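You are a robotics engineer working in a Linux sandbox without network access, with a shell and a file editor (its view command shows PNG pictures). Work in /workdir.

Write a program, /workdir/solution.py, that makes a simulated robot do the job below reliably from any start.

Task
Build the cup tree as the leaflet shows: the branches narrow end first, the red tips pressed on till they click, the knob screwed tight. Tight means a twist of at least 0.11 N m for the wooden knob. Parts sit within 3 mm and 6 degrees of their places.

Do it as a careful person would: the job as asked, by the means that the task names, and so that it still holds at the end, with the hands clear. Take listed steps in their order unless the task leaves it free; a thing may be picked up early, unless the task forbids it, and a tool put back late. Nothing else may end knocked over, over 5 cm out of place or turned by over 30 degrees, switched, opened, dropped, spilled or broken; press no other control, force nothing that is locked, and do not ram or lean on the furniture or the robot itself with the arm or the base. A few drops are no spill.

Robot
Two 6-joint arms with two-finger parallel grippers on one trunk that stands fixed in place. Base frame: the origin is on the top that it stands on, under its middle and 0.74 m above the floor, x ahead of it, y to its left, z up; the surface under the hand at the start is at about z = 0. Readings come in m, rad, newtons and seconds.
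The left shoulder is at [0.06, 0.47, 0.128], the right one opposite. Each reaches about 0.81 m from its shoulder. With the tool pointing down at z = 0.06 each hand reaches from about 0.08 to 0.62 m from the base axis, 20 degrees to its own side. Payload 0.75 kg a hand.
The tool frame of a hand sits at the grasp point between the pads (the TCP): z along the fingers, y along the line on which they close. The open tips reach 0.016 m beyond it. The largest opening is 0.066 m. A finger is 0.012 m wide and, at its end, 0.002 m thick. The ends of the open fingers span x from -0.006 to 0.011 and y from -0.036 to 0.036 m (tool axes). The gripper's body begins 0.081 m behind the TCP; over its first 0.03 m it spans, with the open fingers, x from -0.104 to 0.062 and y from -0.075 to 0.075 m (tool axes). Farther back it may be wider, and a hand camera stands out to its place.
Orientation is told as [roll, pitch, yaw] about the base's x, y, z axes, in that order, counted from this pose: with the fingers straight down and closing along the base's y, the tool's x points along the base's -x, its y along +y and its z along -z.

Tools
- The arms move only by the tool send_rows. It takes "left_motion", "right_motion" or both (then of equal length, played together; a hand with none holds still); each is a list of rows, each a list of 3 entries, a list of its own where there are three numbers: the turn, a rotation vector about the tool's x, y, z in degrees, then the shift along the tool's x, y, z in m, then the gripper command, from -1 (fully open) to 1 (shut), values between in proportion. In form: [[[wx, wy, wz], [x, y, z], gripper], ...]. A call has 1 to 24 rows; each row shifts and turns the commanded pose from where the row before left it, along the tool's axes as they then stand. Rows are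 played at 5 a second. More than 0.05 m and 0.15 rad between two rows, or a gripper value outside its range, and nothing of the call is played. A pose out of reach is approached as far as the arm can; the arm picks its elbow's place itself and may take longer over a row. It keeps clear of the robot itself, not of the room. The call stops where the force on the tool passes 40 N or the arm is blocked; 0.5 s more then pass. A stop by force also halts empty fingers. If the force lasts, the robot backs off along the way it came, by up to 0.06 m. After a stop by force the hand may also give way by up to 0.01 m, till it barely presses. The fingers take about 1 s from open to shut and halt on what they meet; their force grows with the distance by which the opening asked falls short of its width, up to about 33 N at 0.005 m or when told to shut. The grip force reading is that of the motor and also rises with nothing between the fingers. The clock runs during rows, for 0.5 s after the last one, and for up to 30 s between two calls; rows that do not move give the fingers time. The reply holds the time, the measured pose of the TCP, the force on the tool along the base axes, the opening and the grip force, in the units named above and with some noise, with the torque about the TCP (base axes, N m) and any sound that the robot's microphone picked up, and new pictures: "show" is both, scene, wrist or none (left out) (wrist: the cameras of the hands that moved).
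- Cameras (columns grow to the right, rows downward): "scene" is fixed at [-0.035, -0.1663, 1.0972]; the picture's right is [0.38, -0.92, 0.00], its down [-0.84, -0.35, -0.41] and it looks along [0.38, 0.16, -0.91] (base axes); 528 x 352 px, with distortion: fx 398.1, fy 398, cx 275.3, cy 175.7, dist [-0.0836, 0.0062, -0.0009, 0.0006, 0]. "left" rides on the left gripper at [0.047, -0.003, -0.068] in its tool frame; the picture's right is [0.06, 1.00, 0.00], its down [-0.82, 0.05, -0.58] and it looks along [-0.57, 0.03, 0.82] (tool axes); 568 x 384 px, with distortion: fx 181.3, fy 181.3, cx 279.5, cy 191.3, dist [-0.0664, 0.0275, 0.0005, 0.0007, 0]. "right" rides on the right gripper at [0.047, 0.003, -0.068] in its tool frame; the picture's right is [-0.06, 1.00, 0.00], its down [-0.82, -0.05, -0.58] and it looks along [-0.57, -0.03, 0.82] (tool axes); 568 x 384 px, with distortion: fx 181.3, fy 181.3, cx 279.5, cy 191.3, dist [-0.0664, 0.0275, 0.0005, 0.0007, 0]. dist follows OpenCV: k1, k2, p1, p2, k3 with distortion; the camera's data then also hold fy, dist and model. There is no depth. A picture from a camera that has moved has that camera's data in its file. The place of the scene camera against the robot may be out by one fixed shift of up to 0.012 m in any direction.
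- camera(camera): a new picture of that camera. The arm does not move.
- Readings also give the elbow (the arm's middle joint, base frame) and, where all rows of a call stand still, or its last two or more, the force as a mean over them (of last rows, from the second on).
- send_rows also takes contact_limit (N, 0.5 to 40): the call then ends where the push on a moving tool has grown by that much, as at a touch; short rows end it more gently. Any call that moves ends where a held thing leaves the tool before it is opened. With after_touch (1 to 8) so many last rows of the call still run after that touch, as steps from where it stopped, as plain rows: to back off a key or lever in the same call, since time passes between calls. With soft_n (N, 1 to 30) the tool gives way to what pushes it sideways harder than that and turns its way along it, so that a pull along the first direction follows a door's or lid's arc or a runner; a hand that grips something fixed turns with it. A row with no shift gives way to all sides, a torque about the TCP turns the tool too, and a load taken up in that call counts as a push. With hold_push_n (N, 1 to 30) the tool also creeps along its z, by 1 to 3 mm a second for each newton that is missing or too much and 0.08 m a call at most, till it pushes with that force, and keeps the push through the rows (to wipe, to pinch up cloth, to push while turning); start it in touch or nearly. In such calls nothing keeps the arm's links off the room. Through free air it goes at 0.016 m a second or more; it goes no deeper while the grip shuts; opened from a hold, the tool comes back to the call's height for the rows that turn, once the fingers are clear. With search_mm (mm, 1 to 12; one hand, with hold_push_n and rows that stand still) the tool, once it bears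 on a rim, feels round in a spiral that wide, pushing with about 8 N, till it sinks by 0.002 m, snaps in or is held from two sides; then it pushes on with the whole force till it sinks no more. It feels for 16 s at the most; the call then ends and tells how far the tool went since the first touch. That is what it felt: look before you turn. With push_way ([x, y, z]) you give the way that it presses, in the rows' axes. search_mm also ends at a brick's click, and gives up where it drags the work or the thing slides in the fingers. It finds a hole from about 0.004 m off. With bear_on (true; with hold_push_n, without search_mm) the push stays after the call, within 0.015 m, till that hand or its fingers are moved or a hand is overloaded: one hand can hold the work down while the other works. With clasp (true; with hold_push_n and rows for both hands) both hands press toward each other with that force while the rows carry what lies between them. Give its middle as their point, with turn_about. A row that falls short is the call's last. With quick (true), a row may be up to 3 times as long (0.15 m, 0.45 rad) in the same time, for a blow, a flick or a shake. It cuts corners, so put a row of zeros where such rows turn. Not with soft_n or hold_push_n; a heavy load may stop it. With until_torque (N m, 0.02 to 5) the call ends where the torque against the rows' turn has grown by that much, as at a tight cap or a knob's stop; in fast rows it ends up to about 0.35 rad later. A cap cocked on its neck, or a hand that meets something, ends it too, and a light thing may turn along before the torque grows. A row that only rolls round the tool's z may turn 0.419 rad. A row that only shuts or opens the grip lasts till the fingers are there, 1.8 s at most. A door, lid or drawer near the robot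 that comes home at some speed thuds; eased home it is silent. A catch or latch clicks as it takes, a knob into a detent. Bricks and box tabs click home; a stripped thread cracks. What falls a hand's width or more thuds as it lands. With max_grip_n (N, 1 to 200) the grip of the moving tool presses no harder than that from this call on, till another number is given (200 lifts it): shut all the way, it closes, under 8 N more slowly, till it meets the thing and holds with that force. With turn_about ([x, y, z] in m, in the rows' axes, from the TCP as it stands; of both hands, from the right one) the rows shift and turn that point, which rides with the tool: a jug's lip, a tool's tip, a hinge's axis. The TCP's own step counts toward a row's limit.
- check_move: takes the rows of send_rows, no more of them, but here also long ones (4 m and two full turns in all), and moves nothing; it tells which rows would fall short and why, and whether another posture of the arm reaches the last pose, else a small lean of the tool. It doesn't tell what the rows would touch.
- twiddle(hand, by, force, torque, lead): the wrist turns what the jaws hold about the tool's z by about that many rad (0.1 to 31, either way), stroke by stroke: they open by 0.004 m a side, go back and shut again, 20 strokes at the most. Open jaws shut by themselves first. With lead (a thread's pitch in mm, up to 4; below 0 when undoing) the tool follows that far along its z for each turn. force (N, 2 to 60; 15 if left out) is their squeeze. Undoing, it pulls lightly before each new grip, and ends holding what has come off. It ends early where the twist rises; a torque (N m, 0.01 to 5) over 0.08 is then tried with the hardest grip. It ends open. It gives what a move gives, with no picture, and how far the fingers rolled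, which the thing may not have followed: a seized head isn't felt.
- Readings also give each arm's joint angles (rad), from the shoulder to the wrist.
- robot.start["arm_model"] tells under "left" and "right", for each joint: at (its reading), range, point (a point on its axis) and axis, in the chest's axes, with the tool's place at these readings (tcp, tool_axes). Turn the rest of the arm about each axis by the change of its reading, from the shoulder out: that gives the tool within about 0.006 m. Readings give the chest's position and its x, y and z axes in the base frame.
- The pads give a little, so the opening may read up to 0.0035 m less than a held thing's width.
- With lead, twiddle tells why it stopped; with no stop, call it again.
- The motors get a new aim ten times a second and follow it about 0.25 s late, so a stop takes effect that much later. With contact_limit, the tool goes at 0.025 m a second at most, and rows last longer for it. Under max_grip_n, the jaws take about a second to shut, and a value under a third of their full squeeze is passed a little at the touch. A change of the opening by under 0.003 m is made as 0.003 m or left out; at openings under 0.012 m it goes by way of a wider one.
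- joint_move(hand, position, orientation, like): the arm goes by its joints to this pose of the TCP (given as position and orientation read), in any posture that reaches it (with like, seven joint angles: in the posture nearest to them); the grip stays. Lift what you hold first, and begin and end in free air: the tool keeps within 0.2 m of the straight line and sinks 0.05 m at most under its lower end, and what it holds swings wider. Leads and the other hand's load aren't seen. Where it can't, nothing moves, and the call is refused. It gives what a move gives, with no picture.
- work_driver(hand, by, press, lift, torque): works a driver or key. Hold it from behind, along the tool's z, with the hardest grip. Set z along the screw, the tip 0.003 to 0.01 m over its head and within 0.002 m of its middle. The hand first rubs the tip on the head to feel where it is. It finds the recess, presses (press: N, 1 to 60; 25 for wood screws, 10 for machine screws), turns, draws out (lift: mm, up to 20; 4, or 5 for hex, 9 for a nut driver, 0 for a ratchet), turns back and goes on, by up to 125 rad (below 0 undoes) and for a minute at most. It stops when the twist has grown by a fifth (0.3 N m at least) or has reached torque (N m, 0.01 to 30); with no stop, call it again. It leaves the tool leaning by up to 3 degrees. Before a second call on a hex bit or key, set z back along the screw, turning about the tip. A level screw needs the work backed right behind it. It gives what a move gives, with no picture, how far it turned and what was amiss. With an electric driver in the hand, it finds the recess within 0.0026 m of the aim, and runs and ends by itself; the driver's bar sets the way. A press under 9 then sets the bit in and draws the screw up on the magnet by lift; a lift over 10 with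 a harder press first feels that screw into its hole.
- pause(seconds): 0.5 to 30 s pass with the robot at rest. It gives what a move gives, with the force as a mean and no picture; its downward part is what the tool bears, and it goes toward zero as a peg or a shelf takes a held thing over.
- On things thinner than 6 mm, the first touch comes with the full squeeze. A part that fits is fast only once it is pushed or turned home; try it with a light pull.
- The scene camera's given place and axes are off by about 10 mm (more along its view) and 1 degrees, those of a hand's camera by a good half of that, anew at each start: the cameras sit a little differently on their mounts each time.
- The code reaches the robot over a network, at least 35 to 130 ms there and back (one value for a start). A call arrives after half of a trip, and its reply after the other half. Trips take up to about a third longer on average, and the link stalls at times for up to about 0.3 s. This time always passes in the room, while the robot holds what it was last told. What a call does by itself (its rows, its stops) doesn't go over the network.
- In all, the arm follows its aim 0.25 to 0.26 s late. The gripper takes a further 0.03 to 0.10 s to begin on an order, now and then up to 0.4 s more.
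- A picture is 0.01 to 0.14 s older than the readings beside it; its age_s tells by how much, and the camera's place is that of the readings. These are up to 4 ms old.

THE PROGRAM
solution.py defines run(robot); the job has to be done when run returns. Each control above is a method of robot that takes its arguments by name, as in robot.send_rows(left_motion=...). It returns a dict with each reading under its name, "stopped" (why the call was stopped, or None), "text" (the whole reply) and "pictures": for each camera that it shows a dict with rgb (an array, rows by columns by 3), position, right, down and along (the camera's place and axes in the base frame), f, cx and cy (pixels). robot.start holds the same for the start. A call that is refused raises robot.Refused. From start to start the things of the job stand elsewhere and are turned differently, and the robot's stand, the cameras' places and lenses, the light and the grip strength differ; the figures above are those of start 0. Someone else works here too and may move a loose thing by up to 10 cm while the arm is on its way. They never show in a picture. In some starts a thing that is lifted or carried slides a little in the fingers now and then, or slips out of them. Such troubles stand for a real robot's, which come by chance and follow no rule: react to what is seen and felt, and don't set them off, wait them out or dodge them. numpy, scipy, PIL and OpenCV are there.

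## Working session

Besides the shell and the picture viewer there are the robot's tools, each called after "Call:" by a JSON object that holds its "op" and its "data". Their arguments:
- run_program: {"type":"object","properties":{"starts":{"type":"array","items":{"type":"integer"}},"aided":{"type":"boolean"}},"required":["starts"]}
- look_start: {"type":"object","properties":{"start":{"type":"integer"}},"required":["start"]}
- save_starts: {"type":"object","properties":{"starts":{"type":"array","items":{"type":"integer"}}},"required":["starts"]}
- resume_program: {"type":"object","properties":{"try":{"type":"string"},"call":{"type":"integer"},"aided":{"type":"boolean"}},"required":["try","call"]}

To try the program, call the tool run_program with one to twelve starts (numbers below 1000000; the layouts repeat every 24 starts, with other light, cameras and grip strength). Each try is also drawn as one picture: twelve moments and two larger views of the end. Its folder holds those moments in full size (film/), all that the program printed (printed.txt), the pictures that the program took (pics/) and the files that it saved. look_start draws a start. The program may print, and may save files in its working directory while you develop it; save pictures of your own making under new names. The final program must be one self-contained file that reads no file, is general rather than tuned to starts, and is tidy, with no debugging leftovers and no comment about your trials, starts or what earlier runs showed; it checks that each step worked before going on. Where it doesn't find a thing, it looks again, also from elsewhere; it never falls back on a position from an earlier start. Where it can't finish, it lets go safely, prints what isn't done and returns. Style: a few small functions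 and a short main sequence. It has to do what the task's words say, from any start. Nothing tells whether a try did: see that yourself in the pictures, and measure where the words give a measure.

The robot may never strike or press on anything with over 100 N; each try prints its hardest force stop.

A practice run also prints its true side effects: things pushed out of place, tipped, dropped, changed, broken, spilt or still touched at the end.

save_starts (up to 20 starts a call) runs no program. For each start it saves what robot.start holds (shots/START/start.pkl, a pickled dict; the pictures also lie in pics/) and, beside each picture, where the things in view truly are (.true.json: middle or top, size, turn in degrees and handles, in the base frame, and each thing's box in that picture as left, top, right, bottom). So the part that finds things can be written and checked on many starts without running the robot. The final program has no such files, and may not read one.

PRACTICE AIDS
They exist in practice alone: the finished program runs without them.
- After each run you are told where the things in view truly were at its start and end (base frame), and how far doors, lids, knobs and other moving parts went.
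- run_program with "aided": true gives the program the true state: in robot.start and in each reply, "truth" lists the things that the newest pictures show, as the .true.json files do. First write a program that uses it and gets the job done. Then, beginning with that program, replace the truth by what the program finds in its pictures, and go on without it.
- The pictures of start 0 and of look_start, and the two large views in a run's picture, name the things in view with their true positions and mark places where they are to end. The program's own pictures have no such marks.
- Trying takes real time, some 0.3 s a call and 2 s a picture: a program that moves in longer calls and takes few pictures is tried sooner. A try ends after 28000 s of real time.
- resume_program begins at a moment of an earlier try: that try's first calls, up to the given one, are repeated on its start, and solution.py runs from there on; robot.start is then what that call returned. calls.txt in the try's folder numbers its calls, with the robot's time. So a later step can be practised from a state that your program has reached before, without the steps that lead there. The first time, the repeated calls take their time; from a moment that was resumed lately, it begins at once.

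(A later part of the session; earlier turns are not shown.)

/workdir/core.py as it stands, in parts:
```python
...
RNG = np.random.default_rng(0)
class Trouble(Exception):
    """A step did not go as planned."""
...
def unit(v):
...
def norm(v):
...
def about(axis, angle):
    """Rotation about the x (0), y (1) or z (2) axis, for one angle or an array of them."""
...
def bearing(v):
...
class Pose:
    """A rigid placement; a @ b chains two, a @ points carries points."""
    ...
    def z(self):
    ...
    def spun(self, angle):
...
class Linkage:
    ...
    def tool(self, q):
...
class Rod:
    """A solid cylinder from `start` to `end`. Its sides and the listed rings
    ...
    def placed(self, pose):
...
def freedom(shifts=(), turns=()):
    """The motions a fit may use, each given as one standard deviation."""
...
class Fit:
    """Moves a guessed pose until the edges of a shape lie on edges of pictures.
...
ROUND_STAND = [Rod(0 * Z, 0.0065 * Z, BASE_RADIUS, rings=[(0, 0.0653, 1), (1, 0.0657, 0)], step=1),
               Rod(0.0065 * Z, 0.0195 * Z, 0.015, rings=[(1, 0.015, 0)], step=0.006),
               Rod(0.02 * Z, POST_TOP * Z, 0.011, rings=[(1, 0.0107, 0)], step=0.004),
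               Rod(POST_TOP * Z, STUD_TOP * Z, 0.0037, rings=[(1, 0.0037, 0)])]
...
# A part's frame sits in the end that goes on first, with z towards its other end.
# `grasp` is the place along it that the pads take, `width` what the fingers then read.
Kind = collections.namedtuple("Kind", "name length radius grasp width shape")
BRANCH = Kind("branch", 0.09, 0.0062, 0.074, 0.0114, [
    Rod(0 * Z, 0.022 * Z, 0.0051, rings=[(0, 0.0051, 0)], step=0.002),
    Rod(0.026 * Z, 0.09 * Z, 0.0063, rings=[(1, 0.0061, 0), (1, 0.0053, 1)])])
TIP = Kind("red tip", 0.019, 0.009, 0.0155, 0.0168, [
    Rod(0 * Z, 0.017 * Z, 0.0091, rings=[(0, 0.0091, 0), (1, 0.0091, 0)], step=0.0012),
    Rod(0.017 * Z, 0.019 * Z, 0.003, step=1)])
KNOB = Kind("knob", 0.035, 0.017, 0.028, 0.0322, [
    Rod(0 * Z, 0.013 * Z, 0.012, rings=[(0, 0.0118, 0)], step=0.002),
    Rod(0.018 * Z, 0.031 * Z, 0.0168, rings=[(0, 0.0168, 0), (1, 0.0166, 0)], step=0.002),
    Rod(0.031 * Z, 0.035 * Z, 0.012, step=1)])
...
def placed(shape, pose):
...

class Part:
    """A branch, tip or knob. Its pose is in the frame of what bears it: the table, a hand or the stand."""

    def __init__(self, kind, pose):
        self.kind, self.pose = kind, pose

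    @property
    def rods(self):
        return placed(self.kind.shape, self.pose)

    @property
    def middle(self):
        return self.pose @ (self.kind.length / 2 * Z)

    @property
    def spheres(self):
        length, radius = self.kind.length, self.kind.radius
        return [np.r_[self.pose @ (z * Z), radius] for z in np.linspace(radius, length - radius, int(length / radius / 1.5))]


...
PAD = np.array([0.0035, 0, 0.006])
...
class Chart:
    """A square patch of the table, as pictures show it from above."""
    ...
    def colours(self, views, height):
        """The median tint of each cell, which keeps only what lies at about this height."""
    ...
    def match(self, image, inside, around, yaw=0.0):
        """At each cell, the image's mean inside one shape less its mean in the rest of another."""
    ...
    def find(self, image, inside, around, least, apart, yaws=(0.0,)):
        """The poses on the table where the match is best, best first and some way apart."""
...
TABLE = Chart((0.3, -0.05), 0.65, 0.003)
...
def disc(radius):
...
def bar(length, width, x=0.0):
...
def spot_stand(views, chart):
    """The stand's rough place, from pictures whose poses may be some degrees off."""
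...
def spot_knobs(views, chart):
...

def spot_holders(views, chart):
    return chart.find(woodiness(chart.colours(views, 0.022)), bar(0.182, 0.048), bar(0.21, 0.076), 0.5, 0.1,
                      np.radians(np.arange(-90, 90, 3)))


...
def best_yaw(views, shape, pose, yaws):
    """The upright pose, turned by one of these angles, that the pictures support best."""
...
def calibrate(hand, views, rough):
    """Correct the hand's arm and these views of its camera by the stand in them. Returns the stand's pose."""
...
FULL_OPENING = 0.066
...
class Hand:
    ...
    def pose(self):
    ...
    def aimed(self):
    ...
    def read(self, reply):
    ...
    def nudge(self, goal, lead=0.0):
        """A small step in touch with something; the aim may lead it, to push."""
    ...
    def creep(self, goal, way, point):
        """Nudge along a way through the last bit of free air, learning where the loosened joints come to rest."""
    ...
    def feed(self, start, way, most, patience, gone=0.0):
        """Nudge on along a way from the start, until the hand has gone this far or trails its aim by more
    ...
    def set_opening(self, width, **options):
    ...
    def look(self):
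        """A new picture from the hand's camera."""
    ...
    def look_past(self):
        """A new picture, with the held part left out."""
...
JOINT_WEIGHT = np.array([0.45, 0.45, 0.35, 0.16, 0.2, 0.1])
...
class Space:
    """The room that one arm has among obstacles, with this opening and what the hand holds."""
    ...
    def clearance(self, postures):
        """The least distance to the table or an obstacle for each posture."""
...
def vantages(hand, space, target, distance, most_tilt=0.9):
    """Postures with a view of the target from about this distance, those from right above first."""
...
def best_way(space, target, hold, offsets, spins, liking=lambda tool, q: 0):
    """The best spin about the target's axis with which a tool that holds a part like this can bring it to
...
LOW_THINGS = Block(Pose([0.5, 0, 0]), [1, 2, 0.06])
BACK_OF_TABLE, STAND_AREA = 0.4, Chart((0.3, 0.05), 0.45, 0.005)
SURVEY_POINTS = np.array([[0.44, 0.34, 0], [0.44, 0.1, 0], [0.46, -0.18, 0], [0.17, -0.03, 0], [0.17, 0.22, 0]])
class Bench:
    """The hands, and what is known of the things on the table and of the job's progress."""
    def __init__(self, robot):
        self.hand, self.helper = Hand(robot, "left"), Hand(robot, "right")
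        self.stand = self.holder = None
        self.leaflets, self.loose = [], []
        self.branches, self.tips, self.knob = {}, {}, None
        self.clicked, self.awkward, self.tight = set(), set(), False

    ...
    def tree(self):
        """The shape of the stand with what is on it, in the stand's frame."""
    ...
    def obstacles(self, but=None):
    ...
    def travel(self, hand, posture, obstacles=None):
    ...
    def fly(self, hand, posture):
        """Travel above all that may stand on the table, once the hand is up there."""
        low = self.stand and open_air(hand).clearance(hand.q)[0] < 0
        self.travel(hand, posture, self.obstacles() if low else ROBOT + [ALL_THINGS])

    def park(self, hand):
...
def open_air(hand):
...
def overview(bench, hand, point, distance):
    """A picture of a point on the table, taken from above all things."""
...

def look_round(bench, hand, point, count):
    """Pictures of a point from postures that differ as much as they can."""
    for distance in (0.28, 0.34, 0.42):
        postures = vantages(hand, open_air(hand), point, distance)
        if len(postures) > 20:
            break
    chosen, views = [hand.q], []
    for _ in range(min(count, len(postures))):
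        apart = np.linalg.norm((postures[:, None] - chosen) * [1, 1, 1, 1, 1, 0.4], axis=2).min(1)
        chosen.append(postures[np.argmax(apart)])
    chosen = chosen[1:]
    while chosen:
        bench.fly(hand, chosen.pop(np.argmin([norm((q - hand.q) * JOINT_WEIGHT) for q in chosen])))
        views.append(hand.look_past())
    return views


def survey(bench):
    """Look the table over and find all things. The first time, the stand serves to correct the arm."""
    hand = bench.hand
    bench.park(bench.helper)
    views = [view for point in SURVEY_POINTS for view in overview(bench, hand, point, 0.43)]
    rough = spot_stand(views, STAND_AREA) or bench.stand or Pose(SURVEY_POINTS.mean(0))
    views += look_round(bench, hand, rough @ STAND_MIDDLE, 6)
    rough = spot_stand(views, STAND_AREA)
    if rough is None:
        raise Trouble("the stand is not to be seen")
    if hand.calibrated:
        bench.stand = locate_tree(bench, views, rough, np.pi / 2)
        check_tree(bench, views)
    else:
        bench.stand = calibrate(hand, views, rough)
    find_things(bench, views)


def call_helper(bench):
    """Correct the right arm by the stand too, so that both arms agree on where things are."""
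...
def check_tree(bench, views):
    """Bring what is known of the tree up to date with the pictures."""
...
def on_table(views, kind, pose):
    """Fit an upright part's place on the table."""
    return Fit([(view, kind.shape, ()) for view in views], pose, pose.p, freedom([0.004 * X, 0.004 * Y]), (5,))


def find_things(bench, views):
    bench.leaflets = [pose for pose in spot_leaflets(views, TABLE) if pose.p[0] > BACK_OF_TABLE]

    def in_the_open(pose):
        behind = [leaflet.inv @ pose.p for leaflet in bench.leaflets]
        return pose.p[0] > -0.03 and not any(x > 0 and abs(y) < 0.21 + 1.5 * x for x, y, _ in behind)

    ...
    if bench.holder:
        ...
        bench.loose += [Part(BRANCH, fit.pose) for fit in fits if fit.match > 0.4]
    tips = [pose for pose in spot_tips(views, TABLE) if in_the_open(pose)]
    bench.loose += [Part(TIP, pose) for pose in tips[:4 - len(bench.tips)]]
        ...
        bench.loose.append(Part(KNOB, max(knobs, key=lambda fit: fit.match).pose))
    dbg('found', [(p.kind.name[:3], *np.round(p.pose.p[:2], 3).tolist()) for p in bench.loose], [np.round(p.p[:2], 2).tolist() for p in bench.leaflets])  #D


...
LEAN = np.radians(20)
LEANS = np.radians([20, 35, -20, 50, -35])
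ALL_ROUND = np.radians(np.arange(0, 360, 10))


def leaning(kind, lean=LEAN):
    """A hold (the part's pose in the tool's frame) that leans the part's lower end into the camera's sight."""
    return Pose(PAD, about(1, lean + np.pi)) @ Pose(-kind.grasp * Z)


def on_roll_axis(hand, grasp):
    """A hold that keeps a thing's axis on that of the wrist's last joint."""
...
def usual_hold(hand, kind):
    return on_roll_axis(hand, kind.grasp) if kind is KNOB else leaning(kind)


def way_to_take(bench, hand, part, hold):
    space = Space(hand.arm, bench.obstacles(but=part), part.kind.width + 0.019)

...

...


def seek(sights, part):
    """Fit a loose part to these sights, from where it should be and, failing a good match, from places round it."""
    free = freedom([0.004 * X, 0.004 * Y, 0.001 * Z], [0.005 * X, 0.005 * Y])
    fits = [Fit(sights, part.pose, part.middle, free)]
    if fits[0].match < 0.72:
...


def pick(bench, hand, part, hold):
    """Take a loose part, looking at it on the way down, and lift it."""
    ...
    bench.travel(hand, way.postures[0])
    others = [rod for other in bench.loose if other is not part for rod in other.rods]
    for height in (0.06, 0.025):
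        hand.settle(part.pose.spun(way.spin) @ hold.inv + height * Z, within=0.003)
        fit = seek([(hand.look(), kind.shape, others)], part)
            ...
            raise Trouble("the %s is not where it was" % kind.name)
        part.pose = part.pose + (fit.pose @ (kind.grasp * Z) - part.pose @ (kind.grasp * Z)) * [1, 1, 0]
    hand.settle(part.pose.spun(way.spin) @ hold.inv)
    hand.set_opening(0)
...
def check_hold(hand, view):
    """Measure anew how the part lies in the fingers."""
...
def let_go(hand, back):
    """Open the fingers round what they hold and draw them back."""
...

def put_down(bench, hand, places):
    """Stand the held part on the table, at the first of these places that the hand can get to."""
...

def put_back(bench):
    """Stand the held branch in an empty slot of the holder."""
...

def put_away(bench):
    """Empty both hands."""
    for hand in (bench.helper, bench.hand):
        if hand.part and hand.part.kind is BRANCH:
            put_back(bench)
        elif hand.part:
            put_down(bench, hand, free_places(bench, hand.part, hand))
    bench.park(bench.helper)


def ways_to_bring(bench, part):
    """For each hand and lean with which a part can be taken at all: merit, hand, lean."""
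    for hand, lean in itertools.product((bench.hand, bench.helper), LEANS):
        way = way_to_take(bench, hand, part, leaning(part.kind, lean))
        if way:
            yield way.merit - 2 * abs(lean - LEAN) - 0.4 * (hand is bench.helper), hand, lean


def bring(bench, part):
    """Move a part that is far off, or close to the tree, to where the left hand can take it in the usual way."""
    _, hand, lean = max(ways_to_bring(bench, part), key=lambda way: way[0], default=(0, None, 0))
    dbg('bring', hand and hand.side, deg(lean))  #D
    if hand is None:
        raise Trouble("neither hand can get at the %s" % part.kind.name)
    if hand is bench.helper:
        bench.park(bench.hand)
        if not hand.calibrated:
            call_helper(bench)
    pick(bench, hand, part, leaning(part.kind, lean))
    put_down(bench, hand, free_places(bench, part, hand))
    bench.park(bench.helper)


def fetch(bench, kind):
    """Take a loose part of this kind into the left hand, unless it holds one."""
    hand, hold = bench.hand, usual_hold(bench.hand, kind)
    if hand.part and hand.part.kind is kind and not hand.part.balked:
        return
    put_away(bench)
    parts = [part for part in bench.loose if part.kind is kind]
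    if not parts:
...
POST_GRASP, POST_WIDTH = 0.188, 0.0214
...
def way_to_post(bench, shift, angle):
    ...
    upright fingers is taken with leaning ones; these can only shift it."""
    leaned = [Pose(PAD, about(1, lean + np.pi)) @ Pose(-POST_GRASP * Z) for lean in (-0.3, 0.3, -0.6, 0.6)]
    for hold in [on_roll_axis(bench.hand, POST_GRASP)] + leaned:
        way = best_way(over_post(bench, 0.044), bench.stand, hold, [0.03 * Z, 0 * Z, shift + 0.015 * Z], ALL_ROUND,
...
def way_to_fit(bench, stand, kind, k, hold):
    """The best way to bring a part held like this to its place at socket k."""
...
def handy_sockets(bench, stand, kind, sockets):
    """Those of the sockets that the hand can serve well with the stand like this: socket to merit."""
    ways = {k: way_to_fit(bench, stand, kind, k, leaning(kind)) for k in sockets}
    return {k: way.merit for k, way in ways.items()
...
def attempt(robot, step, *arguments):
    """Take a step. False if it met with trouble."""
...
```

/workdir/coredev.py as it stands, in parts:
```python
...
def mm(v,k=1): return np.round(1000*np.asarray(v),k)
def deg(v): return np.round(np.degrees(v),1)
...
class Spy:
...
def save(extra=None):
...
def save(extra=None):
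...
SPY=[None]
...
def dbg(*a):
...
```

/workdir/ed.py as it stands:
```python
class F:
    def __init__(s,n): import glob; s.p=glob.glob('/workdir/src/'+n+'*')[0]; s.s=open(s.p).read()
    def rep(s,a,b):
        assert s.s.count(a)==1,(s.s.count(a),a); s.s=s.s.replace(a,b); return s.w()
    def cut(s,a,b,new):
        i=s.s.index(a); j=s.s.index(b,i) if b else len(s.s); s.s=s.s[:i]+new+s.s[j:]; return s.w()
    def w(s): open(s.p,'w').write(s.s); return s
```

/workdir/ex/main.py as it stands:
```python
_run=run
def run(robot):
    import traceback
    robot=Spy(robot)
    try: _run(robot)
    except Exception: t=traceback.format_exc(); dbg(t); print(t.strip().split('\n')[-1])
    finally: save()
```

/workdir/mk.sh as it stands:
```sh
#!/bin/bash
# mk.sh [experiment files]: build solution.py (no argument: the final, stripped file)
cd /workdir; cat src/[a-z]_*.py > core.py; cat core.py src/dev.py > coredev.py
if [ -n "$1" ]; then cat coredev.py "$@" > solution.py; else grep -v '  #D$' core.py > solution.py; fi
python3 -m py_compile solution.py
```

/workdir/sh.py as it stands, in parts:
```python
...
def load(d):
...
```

```bash
cd /workdir && python3 - <<'E'
import glob,re
import numpy as np
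for d in sorted(glob.glob('runs/03[5-9]*')+glob.glob('runs/04*')):
    prev=None;out=[]
    for l in open(d+'/dbg.txt'):
        if '] grip' in l: prev=None
        m=re.match(r'\[(\d+)\] hold (\S+) (\S+) (\S+) (\d+) \[(.*?)\] \[(.*?)\] (\S+)',l)
        if m:
            p=np.array(m[6].split(),float); a=float(m[8])
            if prev is not None and (np.linalg.norm(p-prev[0])>2.2 or abs(a-prev[1])>4): out.append(f"[{m[1]}] {prev[0]}->{p} {prev[1]}->{a} m{prev[2]}->{m[4]}")
            prev=(p,a,m[4])
    print(d,*out,sep='\n    ')
E
```

```text
runs/035_start1
    [515] [ 0.1 -0.2 36.1]->[-4.2  0.2 35.7] -0.4->-13.8 m0.46->0.58
runs/035_start14
runs/035_start16
runs/035_start18
runs/036_start14
runs/036_start18
runs/037_start14
runs/038_start14
runs/039_start13
runs/039_start14
    [507] [10.6 -0.3 27.7]->[ 9.1  0.1 29.8] 19.6->18.0 m0.27->0.44
    [523] [ 9.   0.2 30.3]->[-2.1  0.2 28.5] 18.0->-7.8 m0.45->0.58
    [551] [-2.1  0.2 28.5]->[-6.6 -0.1 25.7] -7.8->-13.8 m0.58->0.67
    [785] [ 9.   0.2 18.9]->[11.4  0.3 24.2] 22.6->23.1 m0.88->0.84
runs/040_start102
    [469] [ 7.4 -0.1 21.3]->[ 8.6 -0.2 20.5] 16.6->24.3 m0.72->0.83
runs/040_start103
runs/040_start104
runs/040_start105
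runs/040_start106
runs/040_start107
runs/041_start108
    [119] [28.8  0.1 74.3]->[23.9 -0.5 76.6] 20.6->16.1 m0.76->0.69
    [337] [ 9.8  5.9 22.3]->[ 9.5  3.7 22.1] 19.6->19.8 m0.32->0.33
    [341] [ 9.5  3.7 22.1]->[11.   0.3 19.8] 19.8->25.1 m0.33->0.78
runs/041_start110
    [148] [29.6  0.7 75. ]->[29.9  4.3 73.1] 19.4->18.4 m0.71->0.76
runs/041_start111
runs/041_start113
    [193] [10.3  0.3 22.7]->[ 9.3  0.3 24. ] 27.2->22.6 m0.76->0.84
runs/041_start115
runs/041_start116
runs/041_start117
    [513] [ 8.4  0.4 32.2]->[ 9.   0.1 29.8] 19.3->19.0 m0.58->0.62
runs/041_start118
    [78] [28.9 -0.4 74.5]->[28.6 -0.5 77.4] 20.0->19.9 m0.66->0.72
runs/041_start119
runs/041_start122
    [207] [ 8.   0.6 21.8]->[ 8.9  0.5 21.3] 19.4->25.5 m0.67->0.79
    [354] [ 7.6  0.6 21.1]->[ 7.   0.6 21.8] 24.9->19.3 m0.72->0.81
```

```bash
cd /workdir && python3 - <<'E'
from ed import F
F('f_').cut('# Spheres (x, y, z, radius)','FINGER_SPHERES','''# Spheres (x, y, z, radius) that cover the gripper's body with a little to spare, and those of one finger.
BODY_SPHERES = np.array(
    [(x, y, -0.103, 0.029) for x in (-0.035, 0, 0.036) for y in (-0.053, -0.018, 0.018, 0.053)]
    + [(x, y, z, 0.032) for x in (-0.08, -0.055) for y in (-0.02, 0, 0.02) for z in (-0.106, -0.135, -0.16)]
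    + [(0.045, 0, -0.085, 0.025), (0, 0, -0.145, 0.058), (0, 0, -0.2, 0.052)])
''')
F('d_').rep("disc(0.016), disc(0.034), 0.45, 0.04)","disc(0.016), disc(0.034), 0.53, 0.04)")
g=F('g_')
g.rep("BACK_OF_TABLE, STAND_AREA = 0.4, Chart((0.3, 0.05), 0.45, 0.005)","BACK_OF_TABLE, STAND_AREA = 0.4, Chart((0.23, 0.1), 0.33, 0.005)")
g.rep('''    rough = spot_stand(views, STAND_AREA)
    if rough is None:
        raise Trouble("the stand is not to be seen")
    if hand.calibrated:
        bench.stand = locate_tree(bench, views, rough, np.pi / 2)
        check_tree(bench, views)
    else:
        bench.stand = calibrate(hand, views, rough)
    find_things(bench, views)
''','''    if hand.calibrated:
        bench.stand = locate_tree(bench, views, np.pi / 2)
        check_tree(bench, views)
    else:
        bench.stand = calibrate(hand, views, spot_stand(views, STAND_AREA) or rough)
    find_things(bench, views)
    if bench.parts_known < 9:
        further = SURVEY_POINTS + 0.1 * unit(SURVEY_POINTS - SURVEY_POINTS.mean(0) + RNG.normal(0, 0.1, (5, 3)) * [1, 1, 0])
        find_things(bench, views + [view for point in further for view in overview(bench, hand, point, 0.36)])
''')
g.rep('''    def surroundings(self, but=None):''','''    @property
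    def parts_known(self):
        return len(self.loose) + len(self.branches) + len(self.tips) + sum(map(bool, (self.knob, self.hand.part, self.helper.part)))

    def surroundings(self, but=None):''')
g.cut('def locate_tree','def fit_in_socket','''def fit_tree(bench, views, rough, doubt):
    """Fit the tree from a rough place, with a yaw within `doubt` of that known."""
    guess = Pose(rough.p, bench.stand.R)
    guess = Fit([(view, ROUND_STAND, ()) for view in views], guess, guess.p, freedom([0.01 * X, 0.01 * Y]), (16, 6)).pose
    guess = best_yaw(views, bench.tree[len(ROUND_STAND):], guess, np.arange(-doubt, doubt, 0.06))
    return Fit([(view, bench.tree, ()) for view in views], guess, guess.p, freedom([0.003 * X, 0.003 * Y], [0.05 * Z]), (6,))


def locate_tree(bench, views, doubt):
    """The stand's pose; it is sought where it should be and where the pictures show something like its foot."""
    places = [bench.stand] + [spot_stand(views, chart) for chart in (Chart(bench.stand.p, 0.15, 0.005), STAND_AREA)]
    fit = max((fit_tree(bench, views, place, doubt) for place in places if place), key=lambda fit: fit.match)
    dbg('locate', round(fit.match, 2), mm(fit.pose.p), deg(fit.pose.yaw))  #D
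    if fit.match < 0.4:
        raise Trouble("the stand is not to be seen")
    return fit.pose


''')
g.rep("abs(y) < 0.21 + 1.5 * x for","abs(y) < 0.21 + 0.5 * x for")
g.rep('''    knobs = [on_table(views, KNOB, pose) for pose in spot_knobs(views, TABLE) if in_the_open(pose)]
    if knobs and not bench.knob:
        bench.loose.append(Part(KNOB, max(knobs, key=lambda fit: fit.match).pose))
''','''    knobs = [pose for pose in spot_knobs(views, TABLE) if in_the_open(pose)]
    bench.loose += [Part(KNOB, on_table(views, KNOB, pose).pose) for pose in knobs[:not bench.knob]]
''')
i=F('i_')
i.rep("locate_tree(bench, [hand.look()], bench.stand, 0.2 + 0.4 * abs(angle))","locate_tree(bench, [hand.look()], 0.2 + 0.4 * abs(angle))")
i.rep("shift + 0.015 * Z], ALL_ROUND","shift + 0.025 * Z], ALL_ROUND")
i.rep('''    """Lift the gripped stand just clear of the table, shift and turn it, and set it down again."""
    rest, start = hand.aimed, hand.pose
    while hand.pose.p[2] < start.p[2] + 0.006 and hand.aimed.p[2] < rest.p[2] + 0.04:''','''    """Lift the gripped stand clear of the table, shift and turn it, and set it down again."""
    rest, height = hand.aimed, hand.pose.p[2] + (0.018 if norm(shift) > 0.01 else 0.006)
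    while hand.pose.p[2] < height and hand.aimed.p[2] < rest.p[2] + 0.05:''')
i.rep("dbg('lifted', mm(hand.pose.p - start.p), mm(lift)","dbg('lifted', mm(hand.pose.p[2] - height), mm(lift)")
i.rep('''    if fit.match < 0.5:
        raise Trouble("the branch is not in its socket")''','''    if fit.match < 0.42:
        raise Trouble("the branch is not in its socket")''')
F('j_').rep("locate_tree(bench, [view], bench.stand, 0.6)","locate_tree(bench, [view], 0.6)")
E
./mk.sh ex/main.py; grep -h '\] branch ' runs/04*/dbg.txt | awk '{print $4}' | sort | uniq -c | head -12; grep -h '\] tree' runs/0[34]*/dbg.txt | cut -d' ' -f3- | sort | head -20
```

```text
      1 0.47
      1 0.56
      1 0.58
      1 0.6
      1 0.62
      4 0.63
      4 0.64
      5 0.65
      7 0.66
      5 0.67
      6 0.68
      5 0.69
[0.16, 0.17, 0.24, 0.25]
[0.47, 0.53, 0.5, 0.49]
[0.49, 0.47, 0.55, 0.47]
[0.49, 0.59, 0.59, 0.63]
[0.49, 0.67, 0.59, 0.44]
[0.49, 0.69, 0.67, 0.72]
[0.5, 0.48, 0.59, 0.57]
[0.5, 0.55, 0.49, 0.52]
[0.51, 0.54, 0.56, 0.56]
[0.51, 0.56, 0.51, 0.5]
[0.51, 0.57, 0.54, 0.52]
[0.51, 0.6, 0.53, 0.55]
[0.52, 0.49, 0.53, 0.49]
[0.52, 0.5, 0.61, 0.57]
[0.52, 0.56, 0.52, 0.53]
[0.52, 0.58, 0.5, 0.52]
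[0.52, 0.76, 0.54, 0.59]
[0.53, 0.49, 0.52, 0.46]
[0.53, 0.54, 0.56, 0.55]
[0.53, 0.57, 0.49, 0.52]
```

```bash
cd /workdir && python3 - <<'E'
from ed import F
F('g_').rep("(0.4 if k in bench.branches else 0.5)","(0.35 if k in bench.branches else 0.42)")
E
grep -n -e 'see red' -e grip -e Trouble -e bring runs/039_start14/dbg.txt | cut -c1-110 | sed -n 10,50p; python3 - <<'E'
import sys; sys.path.insert(0,'/workdir')
from sh import load
S=load('039_start14'); print([(i,s[0],s[1][0]) for i,s in enumerate(S) if 490<int(s[0][1:])<680])
E
```

```text
164:[287] see red tip 0.84 66 [ 1.9 -0.7 -1.5]
165:[289] see red tip 0.84 66 [-0.1  0.4 -1. ]
166:[296] grip 0.0168 spin 340.0 2.12
205:[356] bring left 35.0
206:[361] see red tip 0.84 66 [ 2.1  2.9 -0.9]
207:[363] see red tip 0.81 66 [-0.2 -0.5  0.4]
208:[367] grip 0.0168 spin 40.0 1.72
214:[391] see red tip 0.84 66 [ 0.2 -5.  -1.2]
215:[393] see red tip 0.82 66 [ 0.4 -0.7 -0.7]
216:[398] grip 0.0168 spin 260.0 2.51
252:[441] bring right 20.0
255:[464] see red tip 0.82 66 [-1.5 -0.3 -1.8]
256:[466] see red tip 0.79 66 [ 0.6  0.6 -1.3]
257:[468] grip 0.0168 spin 50.0 2.54
264:[492] see red tip 0.4 66 [ 3.5 -1.8  0.5]
265:[494] see red tip 0.44 66 [-0.5  0.8 -0.2]
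266:[501] grip 0.0167 spin 250.0 2.54
286:[524] Trouble: the red tip has turned in the fingers
302:[571] see red tip 0.23 66 [6.5 1.6 0.2]
303:[571] Trouble: the red tip is not where it was
314:[607] see red tip 0.83 66 [ 1.6 -5.  -0.5]
315:[609] see red tip 0.82 66 [ 0.5 -0.7  0.6]
316:[614] grip 0.0167 spin 280.0 2.54
423:[758] Trouble: the red tip does not go on
439:[802] see red tip 0.76 66 [-0.8  1.5 -1.3]
440:[804] see red tip 0.8 66 [ 0.5 -0.6 -0.1]
441:[806] grip 0.0168 spin 290.0 2.31
521:[936] Trouble: the red tip does not go on
537:[985] see red tip 0.81 66 [-1.1 -8.4 -0.9]
538:[987] see red tip 0.83 66 [-0.7 -0.8 -0.5]
539:[994] grip 0.0167 spin 100.0 2.31
621:[1126] Trouble: the red tip does not go on
632:[1151] Trouble: there is no place to put the red tip down
643:[1173] Trouble: there is no place to put the red tip down
654:[1196] Trouble: there is no place to put the red tip down
665:[1219] Trouble: there is no place to put the red tip down
666:[1219] Trouble: there is no place to put the red tip down
[(97, '#492', 'l'), (98, '#494', 'l'), (99, '#504', 'l'), (100, '#507', 'l'), (101, '#509', 'l'), (102, '#523', 'l'), (103, '#529', 'l'), (104, '#531', 'l'), (105, '#533', 'l'), (106, '#535', 'l'), (107, '#537', 'l'), (108, '#539', 'l'), (109, '#541', 'l'), (110, '#543', 'l'), (111, '#545', 'l'), (112, '#547', 'l'), (113, '#549', 'l'), (114, '#551', 'l'), (115, '#571', 'l'), (116, '#580', 'l'), (117, '#582', 'l'), (118, '#584', 'l'), (119, '#586', 'l'), (120, '#588', 'l'), (121, '#590', 'l'), (122, '#592', 'l'), (123, '#594', 'l'), (124, '#596', 'l'), (125, '#599', 'l'), (126, '#601', 'l'), (127, '#607', 'l'), (128, '#609', 'l'), (129, '#617', 'l'), (130, '#619', 'l'), (131, '#621', 'l'), (132, '#651', 'l'), (133, '#653', 'l')]
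```

```bash
cd /workdir && python3 sh.py 039_start14 4 2 200,70,170,200 97 98 99 102 115 127 128 129
```

```text
(no output)
```

View /workdir/v/a.png

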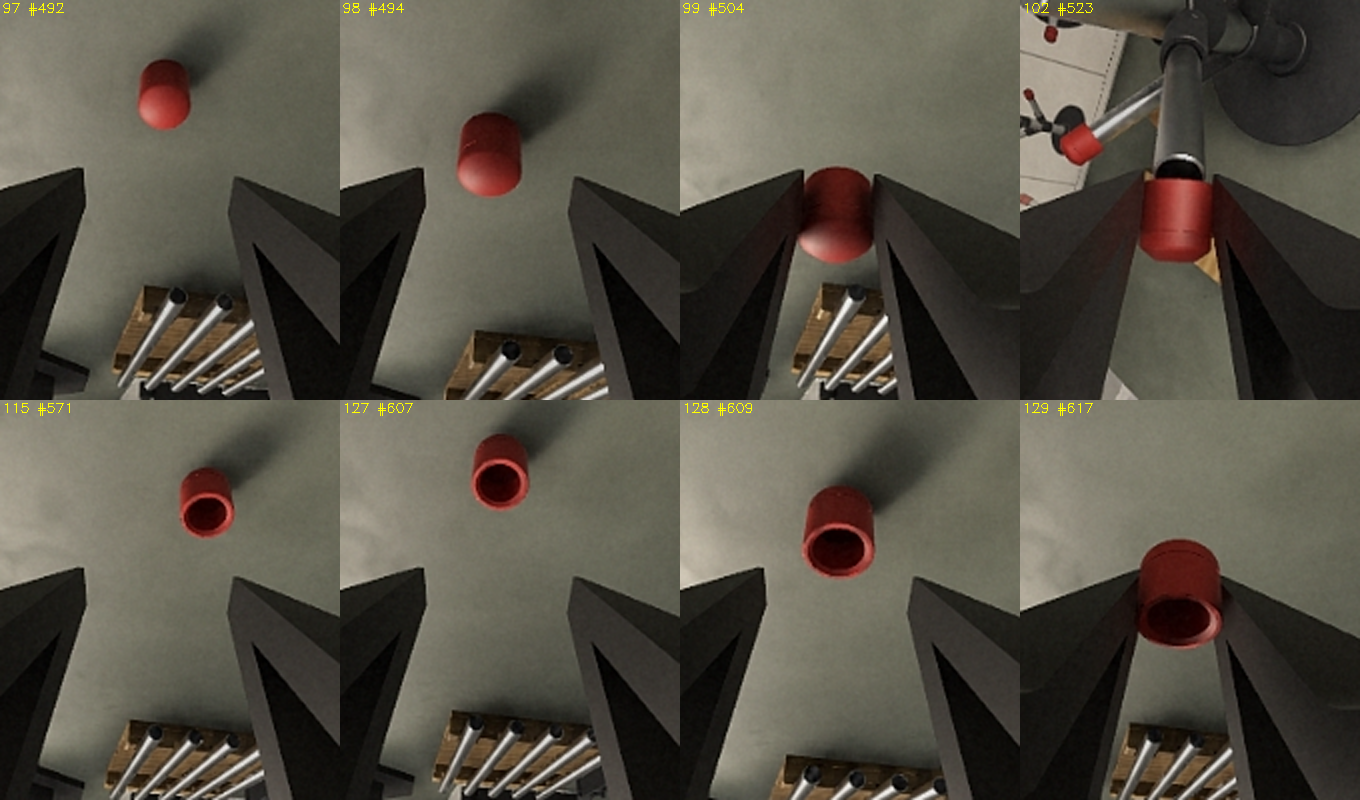

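```bash
cd /workdir && python3 - <<'E'
from ed import F
c=F('c_')
c.rep('''# `grasp` is the place along it that the pads take, `width` what the fingers then read.
Kind = collections.namedtuple("Kind", "name length radius grasp width shape")
BRANCH = Kind("branch", 0.09, 0.0062, 0.074, 0.0114, [''','''# The pads take it at `grasp`, or at `waist` if it has toppled; `width` is what the fingers then read.
Kind = collections.namedtuple("Kind", "name length radius grasp waist width shape")
BRANCH = Kind("branch", 0.09, 0.0062, 0.074, 0.068, 0.0114, [''')
c.rep('''TIP = Kind("red tip", 0.019, 0.009, 0.0155, 0.0168, [
    Rod(0 * Z, 0.017 * Z, 0.0091, rings=[(0, 0.0091, 0), (1, 0.0091, 0)], step=0.0012),''','''TIP = Kind("red tip", 0.019, 0.009, 0.0155, 0.009, 0.0168, [
    Rod(0 * Z, 0.017 * Z, 0.0091, rings=[(0, 0.0091, 0), (0, 0.0067, 1), (1, 0.0091, 0)], step=0.0012),''')
c.rep('KNOB = Kind("knob", 0.035, 0.017, 0.028, 0.0322, [','KNOB = Kind("knob", 0.035, 0.017, 0.028, 0.024, 0.0322, [')
c.rep('''class Part:
    """A branch, tip or knob. Its pose is in the frame of what bears it: the table, a hand or the stand."""

    def __init__(self, kind, pose):
        self.kind, self.pose = kind, pose
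''','''def resting(kind, point, yaw=0.0, tilt=0.0):
    """The pose of a part that stands (tilt 0), lies (a right angle) or is upside down at this point of the table."""
    height = abs(np.cos(tilt)) * kind.length / 2 + np.sin(tilt) * kind.radius
    return Pose(point * [1, 1, 0] + height * Z, about(2, yaw) @ about(1, tilt)) @ Pose(-kind.length / 2 * Z)


class Part:
    """A branch, tip or knob. Its pose is in the frame of what bears it: the table, a hand or the stand.
    It is `doubtful` if it may have toppled since it was last seen from close by."""

    def __init__(self, kind, pose, doubtful=False):
        self.kind, self.pose, self.doubtful = kind, pose, doubtful

    @property
    def standing(self):
        return self.pose.z[2] > 0.7
''')
d=F('d_')
d.rep('''def spot_holders(''','''def clutter(views):
    """How unlike the bare table each cell of it looks."""
    return np.clip(np.linalg.norm(TABLE.colours(views, BRANCH.radius), axis=2) / 0.4, 0, 1)


def spot_lying_branches(views, clutter_before):
    """Poses at the middle of bars that have come to lie on the table, with x along them."""
    new = np.maximum(clutter(views) - cv2.dilate(np.nan_to_num(clutter_before), np.ones((3, 3))), 0)
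    return TABLE.find(new, bar(0.09, 0.012), bar(0.12, 0.042), 0.25, 0.05, np.radians(np.arange(0, 180, 6)))


def spot_holders(''')
g=F('g_')
g.rep("        self.stand = self.holder = None\n","        self.stand = self.holder = self.first_clutter = None\n")
g.rep('''        """Travel above all that may stand on the table, once the hand is up there."""
        low = self.stand and open_air(hand).clearance(hand.q)[0] < 0''','''        """Travel above all that may stand on the table, unless the way begins or ends lower."""
        low = self.stand and open_air(hand).clearance([hand.q, posture]).min() < 0''')
g.cut('def look_round','def survey','''def look_round(bench, hand, point, count, close=False):
    """Pictures of a point from postures that differ as much as they can."""
    space = Space(hand.arm, bench.obstacles() + [LOW_THINGS], FULL_OPENING) if close else open_air(hand)
    for distance in (0.16, 0.21, 0.28, 0.34, 0.42)[0 if close else 2:]:
        postures = vantages(hand, space, point, distance)
        if len(postures) > 20:
            break
    chosen, views = [hand.q], []
    for _ in range(min(count, len(postures))):
        apart = np.linalg.norm((postures[:, None] - chosen) * [1, 1, 1, 1, 1, 0.4], axis=2).min(1)
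        chosen.append(postures[np.argmax(apart)])
    chosen = chosen[1:]
    while chosen:
        bench.fly(hand, chosen.pop(np.argmin([norm((q - hand.q) * JOINT_WEIGHT) for q in chosen])))
        views.append(hand.look_past())
    return views


''')
g.rep('''    find_things(bench, views)
    if bench.parts_known < 9:
        further = SURVEY_POINTS + 0.1 * unit(SURVEY_POINTS - SURVEY_POINTS.mean(0) + RNG.normal(0, 0.1, (5, 3)) * [1, 1, 0])
        find_things(bench, views + [view for point in further for view in overview(bench, hand, point, 0.36)])
''','''    find_things(bench, views)
    if bench.missing(BRANCH) or bench.missing(TIP) or bench.missing(KNOB):
        further = SURVEY_POINTS + 0.1 * unit(SURVEY_POINTS - SURVEY_POINTS.mean(0) + RNG.normal(0, 0.1, (5, 3)) * [1, 1, 0])
        views += [view for point in further for view in overview(bench, hand, point, 0.36)]
        find_things(bench, views)
    if bench.first_clutter is None:
        bench.first_clutter = clutter(views)
''')
g.cut('''    @property
    def parts_known''','    def surroundings','''    def missing(self, kind):
        """How many parts of this kind are nowhere to be found."""
        parts = [*self.loose, *self.branches.values(), *self.tips.values(), self.knob, self.hand.part, self.helper.part]
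        return max((1 if kind is KNOB else 4) - sum(part.kind is kind for part in parts if part), 0)

''')
g.cut("    tips = [pose for pose in spot_tips","    dbg('found'",'''    again = bench.first_clutter is not None
    for kind, spot in ((TIP, spot_tips), (KNOB, spot_knobs)):
        poses = [pose for pose in spot(views, TABLE) if in_the_open(pose)][:bench.missing(kind)]
        bench.loose += [Part(kind, on_table(views, kind, pose).pose, doubtful=again) for pose in poses]
    if again and bench.missing(BRANCH):
        bars = [pose for pose in spot_lying_branches(views, bench.first_clutter) if in_the_open(pose)]
        fits = sorted((on_table(views, BRANCH, resting(BRANCH, pose.p, pose.yaw, np.pi / 2)) for pose in bars), key=lambda fit: -fit.match)
        dbg('bars', [(np.round(p.p[:2], 3).tolist(), round(float(p.score), 2)) for p in bars], [round(float(f.match), 2) for f in fits])  #D
        bench.loose += [Part(BRANCH, fit.pose, doubtful=True) for fit in fits[:bench.missing(BRANCH)] if fit.match > 0.4]
''')
g.rep('''    """Fit an upright part's place on the table."""
    return Fit([(view, kind.shape, ()) for view in views], pose, pose.p, freedom([0.004 * X, 0.004 * Y]), (5,))''','''    """Fit a part's place on the table."""
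    free = freedom([0.004 * X, 0.004 * Y], [0.05 * Z])
    return Fit([(view, kind.shape, ()) for view in views], pose, Part(kind, pose).middle, free, (5,))''')
h=F('h_')
h.rep('''def leaning(kind, lean=LEAN):
    """A hold (the part's pose in the tool's frame) that leans the part's lower end into the camera's sight."""
    return Pose(PAD, about(1, lean + np.pi)) @ Pose(-kind.grasp * Z)
''','''def leaning(grasp, lean=LEAN, pad=PAD):
    """A hold (a thing's pose in the tool's frame) that leans its lower end into the camera's sight."""
    return Pose(pad, about(1, lean + np.pi)) @ Pose(-grasp * Z)
''')
h.rep("if kind is KNOB else leaning(kind)\n","if kind is KNOB else leaning(kind.grasp)\n")
h.rep('''def way_to_take(''','''def other_holds(part):
    """Holds for a part that is hard to get at, the best first. Those for a toppled part let it be
    set down a quarter turn nearer to standing."""
    if part.standing:
        return [leaning(part.kind.grasp, lean) for lean in np.radians([20, 35, -20, 50, -35])]
    tilt = 180 if part.pose.z[2] < -0.7 else 90
    pad = PAD + max(0.013 - (part.pose @ (part.kind.waist * Z))[2], 0) * Z
    return [leaning(part.kind.waist, lean, pad) for lean in np.radians([tilt - 36, 53 - tilt, tilt - 28, 60 - tilt])]


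def way_to_take(''')
h.rep("LEANS = np.radians([20, 35, -20, 50, -35])\n","")
h.rep("    free = freedom([0.004 * X, 0.004 * Y, 0.001 * Z], [0.005 * X, 0.005 * Y])\n    fits","    free = freedom([0.004 * X, 0.004 * Y, 0.001 * Z], [0.005 * X, 0.005 * Y, 0.05 * Z])\n    fits")
h.rep('''def pick(''','''def inspect(bench, part):
    """Look at a doubtful part from several sides, to learn where and how it rests."""
    kind, blockers = part.kind, placed(bench.tree, bench.stand)
    rests = [(0, 0), (0, np.pi)] + [(yaw, np.pi / 2) for yaw in ALL_ROUND[::3]]
    if kind is BRANCH:
        rests = [(bearing(part.pose.z) + half, np.pi / 2) for half in (0, np.pi)]
    free, fits = freedom([0.003 * X, 0.003 * Y, 0.001 * Z], [0.01 * X, 0.01 * Y, 0.12 * Z]), []
    for view in look_round(bench, bench.hand, part.middle, 3, close=True):
        spots = [Pose(part.middle)] if kind is BRANCH else (spot_tips if kind is TIP else spot_knobs)([view], Chart(part.middle, 0.07, 0.002))
        for spot in sorted(spots, key=lambda spot: norm(spot.p - part.middle))[:1]:
            fits.append([Fit([(view, kind.shape, blockers)], resting(kind, spot.p, *rest), spot.p, free, (8, 4)) for rest in rests])
    evidence = np.array([[fit.count * (fit.match - 0.4) for fit in row] for row in fits]).reshape(-1, len(rests))
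    dbg('inspect', kind.name, *np.round(evidence, 0))  #D
    best = np.argmax(evidence.sum(0))
    if evidence[:, best].sum() <= 0:
        raise Trouble("the %s is not where it was" % kind.name)
    seen, tilt = Part(kind, fits[np.argmax(evidence[:, best])][best].pose), rests[best][1]
    part.pose, part.doubtful = resting(kind, seen.middle, bearing(seen.pose.z), tilt), False
    dbg('rests', mm(part.middle), deg(bearing(seen.pose.z)), deg(tilt))  #D


def pick(''')
h.rep("        part.pose = part.pose + (fit.pose @ (kind.grasp * Z) - part.pose @ (kind.grasp * Z)) * [1, 1, 0]\n","        part.pose = part.pose + (fit.pose @ grasp - part.pose @ grasp) * [1, 1, 0]\n")
h.rep("    others = [rod for other in bench.loose if other is not part for rod in other.rods]\n","    others = [rod for other in bench.loose if other is not part for rod in other.rods]\n    grasp = (hold.inv @ PAD) * Z\n")
h.cut('def put_down','def put_back','''def put_down(bench, hand):
    """Set the held part on the table, at the first free place that the hand can get to."""
    part = hand.part
    space = Space(hand.arm, bench.obstacles(), part.kind.width + 0.016)
    ways = ((place, best_way(space, place, part.pose, [0.05 * Z, 0.01 * Z], ALL_ROUND, lambda tool, q: -0.1 * norm(q - hand.q)))
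            for place in free_places(bench, part.kind, hand))
    place, way = next(((place, way) for place, way in ways if way and way.roomy), (None, None))
    if way is None:
        raise Trouble("there is no place to put the %s down" % part.kind.name)
    dbg('put', mm(place.p), np.round(place.z, 2), np.round(way.tool.z, 2))  #D
    bench.travel(hand, way.postures[0])
    check_hold(hand, hand.look())
    above = place.spun(way.spin) @ part.pose.inv + 0.007 * Z
    hand.creep(above, -Z, part.pose.p)
    hand.nudge(above + -hand.feed(above, -Z, 0.014, 0.003) * Z)
    bench.loose.append(Part(part.kind, place, doubtful=True))
    let_go(hand, 0.06 * Z)


def free_places(bench, kind, hand):
    """Poses for a part where this hand reaches and the left hand can take it well, the best first.
    Lying comes after standing."""
    points = Chart((0.27, 0.2), 0.33, 0.03).points.reshape(-1, 3)
    room = np.min([thing.distance(points + 0.01 * Z) for thing in bench.obstacles()], 0) - kind.length / 2
    room = np.minimum(room, np.linalg.norm(points - bench.stand.p, axis=1) - 0.14)
    reach = np.max([np.linalg.norm((points - h.arm.shoulder)[:, :2], axis=1) for h in (hand, bench.hand)], 0)
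    cost = 3 * np.maximum(0.06 - room, 0) + 3 * np.maximum(reach - 0.52, 0) + 0.1 * np.linalg.norm(points - hand.pose.p, axis=1)
    points = points[[k for k in np.argsort(cost) if room[k] > 0.01 and 0.05 < points[k, 0] < 0.5][:60]]
    standing = [] if kind is BRANCH or hand.part.pose.z[2] > -0.4 else [resting(kind, point) for point in points]
    for place in standing + [resting(kind, point, yaw, np.pi / 2) for point in points for yaw in ALL_ROUND[::6]]:
        part = Part(kind, place)
        way = way_to_take(bench, bench.hand, part, usual_hold(bench.hand, kind) if part.standing else other_holds(part)[0])
        if way and way.merit > 1.4:
            yield place


''')
h.cut('def put_away',None,'''def put_away(bench):
    """Empty both hands."""
    if bench.helper.part:
        put_down(bench, bench.helper)
    bench.park(bench.helper)
    if bench.hand.part and bench.hand.part.kind is BRANCH:
        put_back(bench)
    elif bench.hand.part:
        put_down(bench, bench.hand)


def ways_to_bring(bench, part):
    """For each hand and hold with which a part can be taken at all: merit, hand, hold."""
    for hand, (rank, hold) in itertools.product((bench.hand, bench.helper), enumerate(other_holds(part))):
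        way = way_to_take(bench, hand, part, hold)
        if way:
            yield way.merit - 0.5 * rank - 0.4 * (hand is bench.helper), hand, hold


def bring(bench, part):
    """Move a part that is far off, close to the tree or toppled, so that the left hand can take it in the usual way."""
    _, hand, hold = max(ways_to_bring(bench, part), key=lambda way: way[0], default=(0, None, None))
    if hand is None:
        raise Trouble("neither hand can get at the %s" % part.kind.name)
    dbg('bring', hand.side, deg(np.arctan2(-hold.z[0], -hold.z[2])))  #D
    if hand is bench.helper:
        bench.park(bench.hand)
        if not hand.calibrated:
            call_helper(bench)
    pick(bench, hand, part, hold)
    put_away(bench)


def fetch(bench, kind):
    """Take a loose part of this kind into the left hand, unless it holds one."""
    hand, hold = bench.hand, usual_hold(bench.hand, kind)
    if hand.part and hand.part.kind is kind and not hand.part.balked:
        return
    put_away(bench)
    for _ in range(12):
        parts = [part for part in bench.loose if part.kind is kind]
        if not parts:
            raise Trouble("no loose %s is to be seen" % kind.name)
        ways = [part.standing and way_to_take(bench, hand, part, hold) for part in parts]
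        merits = [way.merit if way else -9 for way in ways]
        part = parts[np.argmax(merits)]
        if part.doubtful:
            inspect(bench, part)
        elif max(merits) < 0.6:
            bring(bench, part)
        else:
            return pick(bench, hand, part, hold)
    raise Trouble("no %s comes to stand within reach" % kind.name)
''')
i=F('i_')
i.rep("way_to_fit(bench, stand, kind, k, leaning(kind))","way_to_fit(bench, stand, kind, k, leaning(kind.grasp))")
i.rep('''    leaned = [Pose(PAD, about(1, lean + np.pi)) @ Pose(-POST_GRASP * Z) for lean in (-0.3, 0.3, -0.6, 0.6)]
    for hold in [on_roll_axis(bench.hand, POST_GRASP)] + leaned:''','''    for hold in [on_roll_axis(bench.hand, POST_GRASP)] + [leaning(POST_GRASP, lean) for lean in (-0.3, 0.3, -0.6, 0.6)]:''')
E
cat > ex/drop.py <<'E'
# test: take a part, drop it on purpose, then recover it
import traceback
def tr(name):
    return [(t['name'][:7],t['centre'],t['tilt'],t['yaw']) for t in SPY[0].truth if name in t['name']]
def drop(bench,kind,point,tilt,height):
    h=bench.hand; fetch(bench,kind); part=h.part
    sp=Space(h.arm,bench.obstacles()+[LOW_THINGS],h.opening+.02)
    ways=[best_way(sp,resting(kind,np.array(point),y,tilt)+height*Z,part.pose,[0*Z],ALL_ROUND) for y in ALL_ROUND[::3]]
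    way=max([w for w in ways if w],key=lambda w:w.merit)
    bench.travel(h,way.postures[0]); h.part=None; h.set_opening(h.opening+.02); dbg('DROPPED',kind.name)
def recover(robot,bench,kind,name):
    for r in range(4):
        if not attempt(robot,survey,bench): continue
        if r==0: bench.loose=[p for p in bench.loose]; 
        def go():
            for _ in range(10):
                bad=[p for p in bench.loose if p.kind is kind and (p.doubtful or not p.standing) and not any(norm(p.middle-q)<.008 for q in STILL)]
                if not bad: return
                p=bad[0]
                if p.doubtful: inspect(bench,p); dbg('TRUE',[t for t in tr(name) if norm((t[1]-p.middle)[:2])<.03])
                else: bring(bench,p)
        if attempt(robot,go): return
        attempt(robot,back_off,bench); attempt(robot,put_away,bench)
STILL=[]
PLAN=[(TIP,'cap',.7,.08),(BRANCH,'steel',.7,.07),(KNOB,'wooden knob',.8,.08)]
def run(robot):
    robot=Spy(robot)
    try:
        bench=Bench(robot); survey(bench)
        for kind,name,tilt,height in PLAN:
            pts=Chart((0.27,0.2),.2,.02).points.reshape(-1,3)
            room=np.min([t.distance(pts+.01*Z) for t in bench.obstacles()],0); pts=pts[np.argsort(-room+abs(np.linalg.norm(pts-[.06,.47,0],axis=1)-.38))]
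            drop(bench,kind,pts[0],tilt,height); STILL[:]=[p.middle for p in bench.loose]
            recover(robot,bench,kind,name)
    except Exception: t=traceback.format_exc(); dbg(t); print(t.strip().split('\n')[-1])
    finally: save()
E
./mk.sh ex/drop.py
```

```text
(no output)
```

Call:
{"op": "run_program", "data": {"starts": [0], "aided": true}}

```text
start 0: the program ran to its end; ended at 746 s after 393 calls; force stops 0; side effects: none; picture: runs/042_start0/film.png
truly, at the start (base frame, m): cup tree stand middle [0.225, 0.172, 0.106], turned 104.0 degrees; steel branch middle [0.273, 0.353, 0.051], turned -75.0 degrees; steel branch middle [0.317, 0.364, 0.051], turned -75.0 degrees; steel branch middle [0.362, 0.376, 0.051], turned -75.0 degrees; steel branch middle [0.406, 0.387, 0.051], turned -75.0 degrees; red tip cap middle [0.368, 0.09, 0.01], turned -108.0 degrees; red tip cap middle [0.308, 0.031, 0.01], turned 145.0 degrees; red tip cap middle [0.056, 0.196, 0.01], turned -175.0 degrees; red tip cap middle [0.048, 0.132, 0.01], turned -134.0 degrees; wooden knob middle [0.386, 0.262, 0.018], turned 137.0 degrees; wooden branch holder middle [0.34, 0.37, 0.012], turned 15.0 degrees; white rack base middle [0.275, -0.5, 0.02], turned -90.0 degrees; leaflet middle [0.584, 0.253, 0.133], turned -90.0 degrees; leaflet middle [0.579, -0.5, 0.133], turned -90.0 degrees; long bright tube middle [0.272, -0.23, 0.022], turned -90.0 degrees; teal locking strip middle [0.382, -0.265, 0.007], turned 0.0 degrees
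truly, at the end (base frame, m): cup tree stand middle [0.225, 0.172, 0.106], turned 104.0 degrees; steel branch middle [0.271, 0.353, 0.051], turned -75.0 degrees; steel branch middle [0.315, 0.365, 0.051], turned -75.0 degrees; steel branch middle [0.401, 0.086, 0.006], turned 67.0 degrees; steel branch middle [0.404, 0.388, 0.051], turned -75.0 degrees; red tip cap middle [0.147, 0.06, 0.009], turned -176.0 degrees; red tip cap middle [0.308, 0.031, 0.01], turned 145.0 degrees; red tip cap middle [0.056, 0.196, 0.01], turned -175.0 degrees; red tip cap middle [0.048, 0.132, 0.01], turned -134.0 degrees; wooden knob middle [0.04, 0.284, 0.018], turned -1.0 degrees; wooden branch holder middle [0.337, 0.37, 0.012], turned 15.0 degrees; white rack base middle [0.275, -0.5, 0.02], turned -90.0 degrees; leaflet middle [0.579, -0.5, 0.133], turned -90.0 degrees; long bright tube middle [0.272, -0.23, 0.022], turned -90.0 degrees; teal locking strip middle [0.382, -0.265, 0.007], turned 0.0 degrees; black side rail middle [0.33, -0.24, 0.017], turned 0.0 degrees
Trouble: neither hand can get at the red tip
Trouble: neither hand can get at the red tip
Trouble: neither hand can get at the red tip
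Trouble: neither hand can get at the red tip
Trouble: neither hand can get at the branch
Trouble: the branch is not where it was
Trouble: the branch is not where it was
Trouble: neither hand can get at the branch
```

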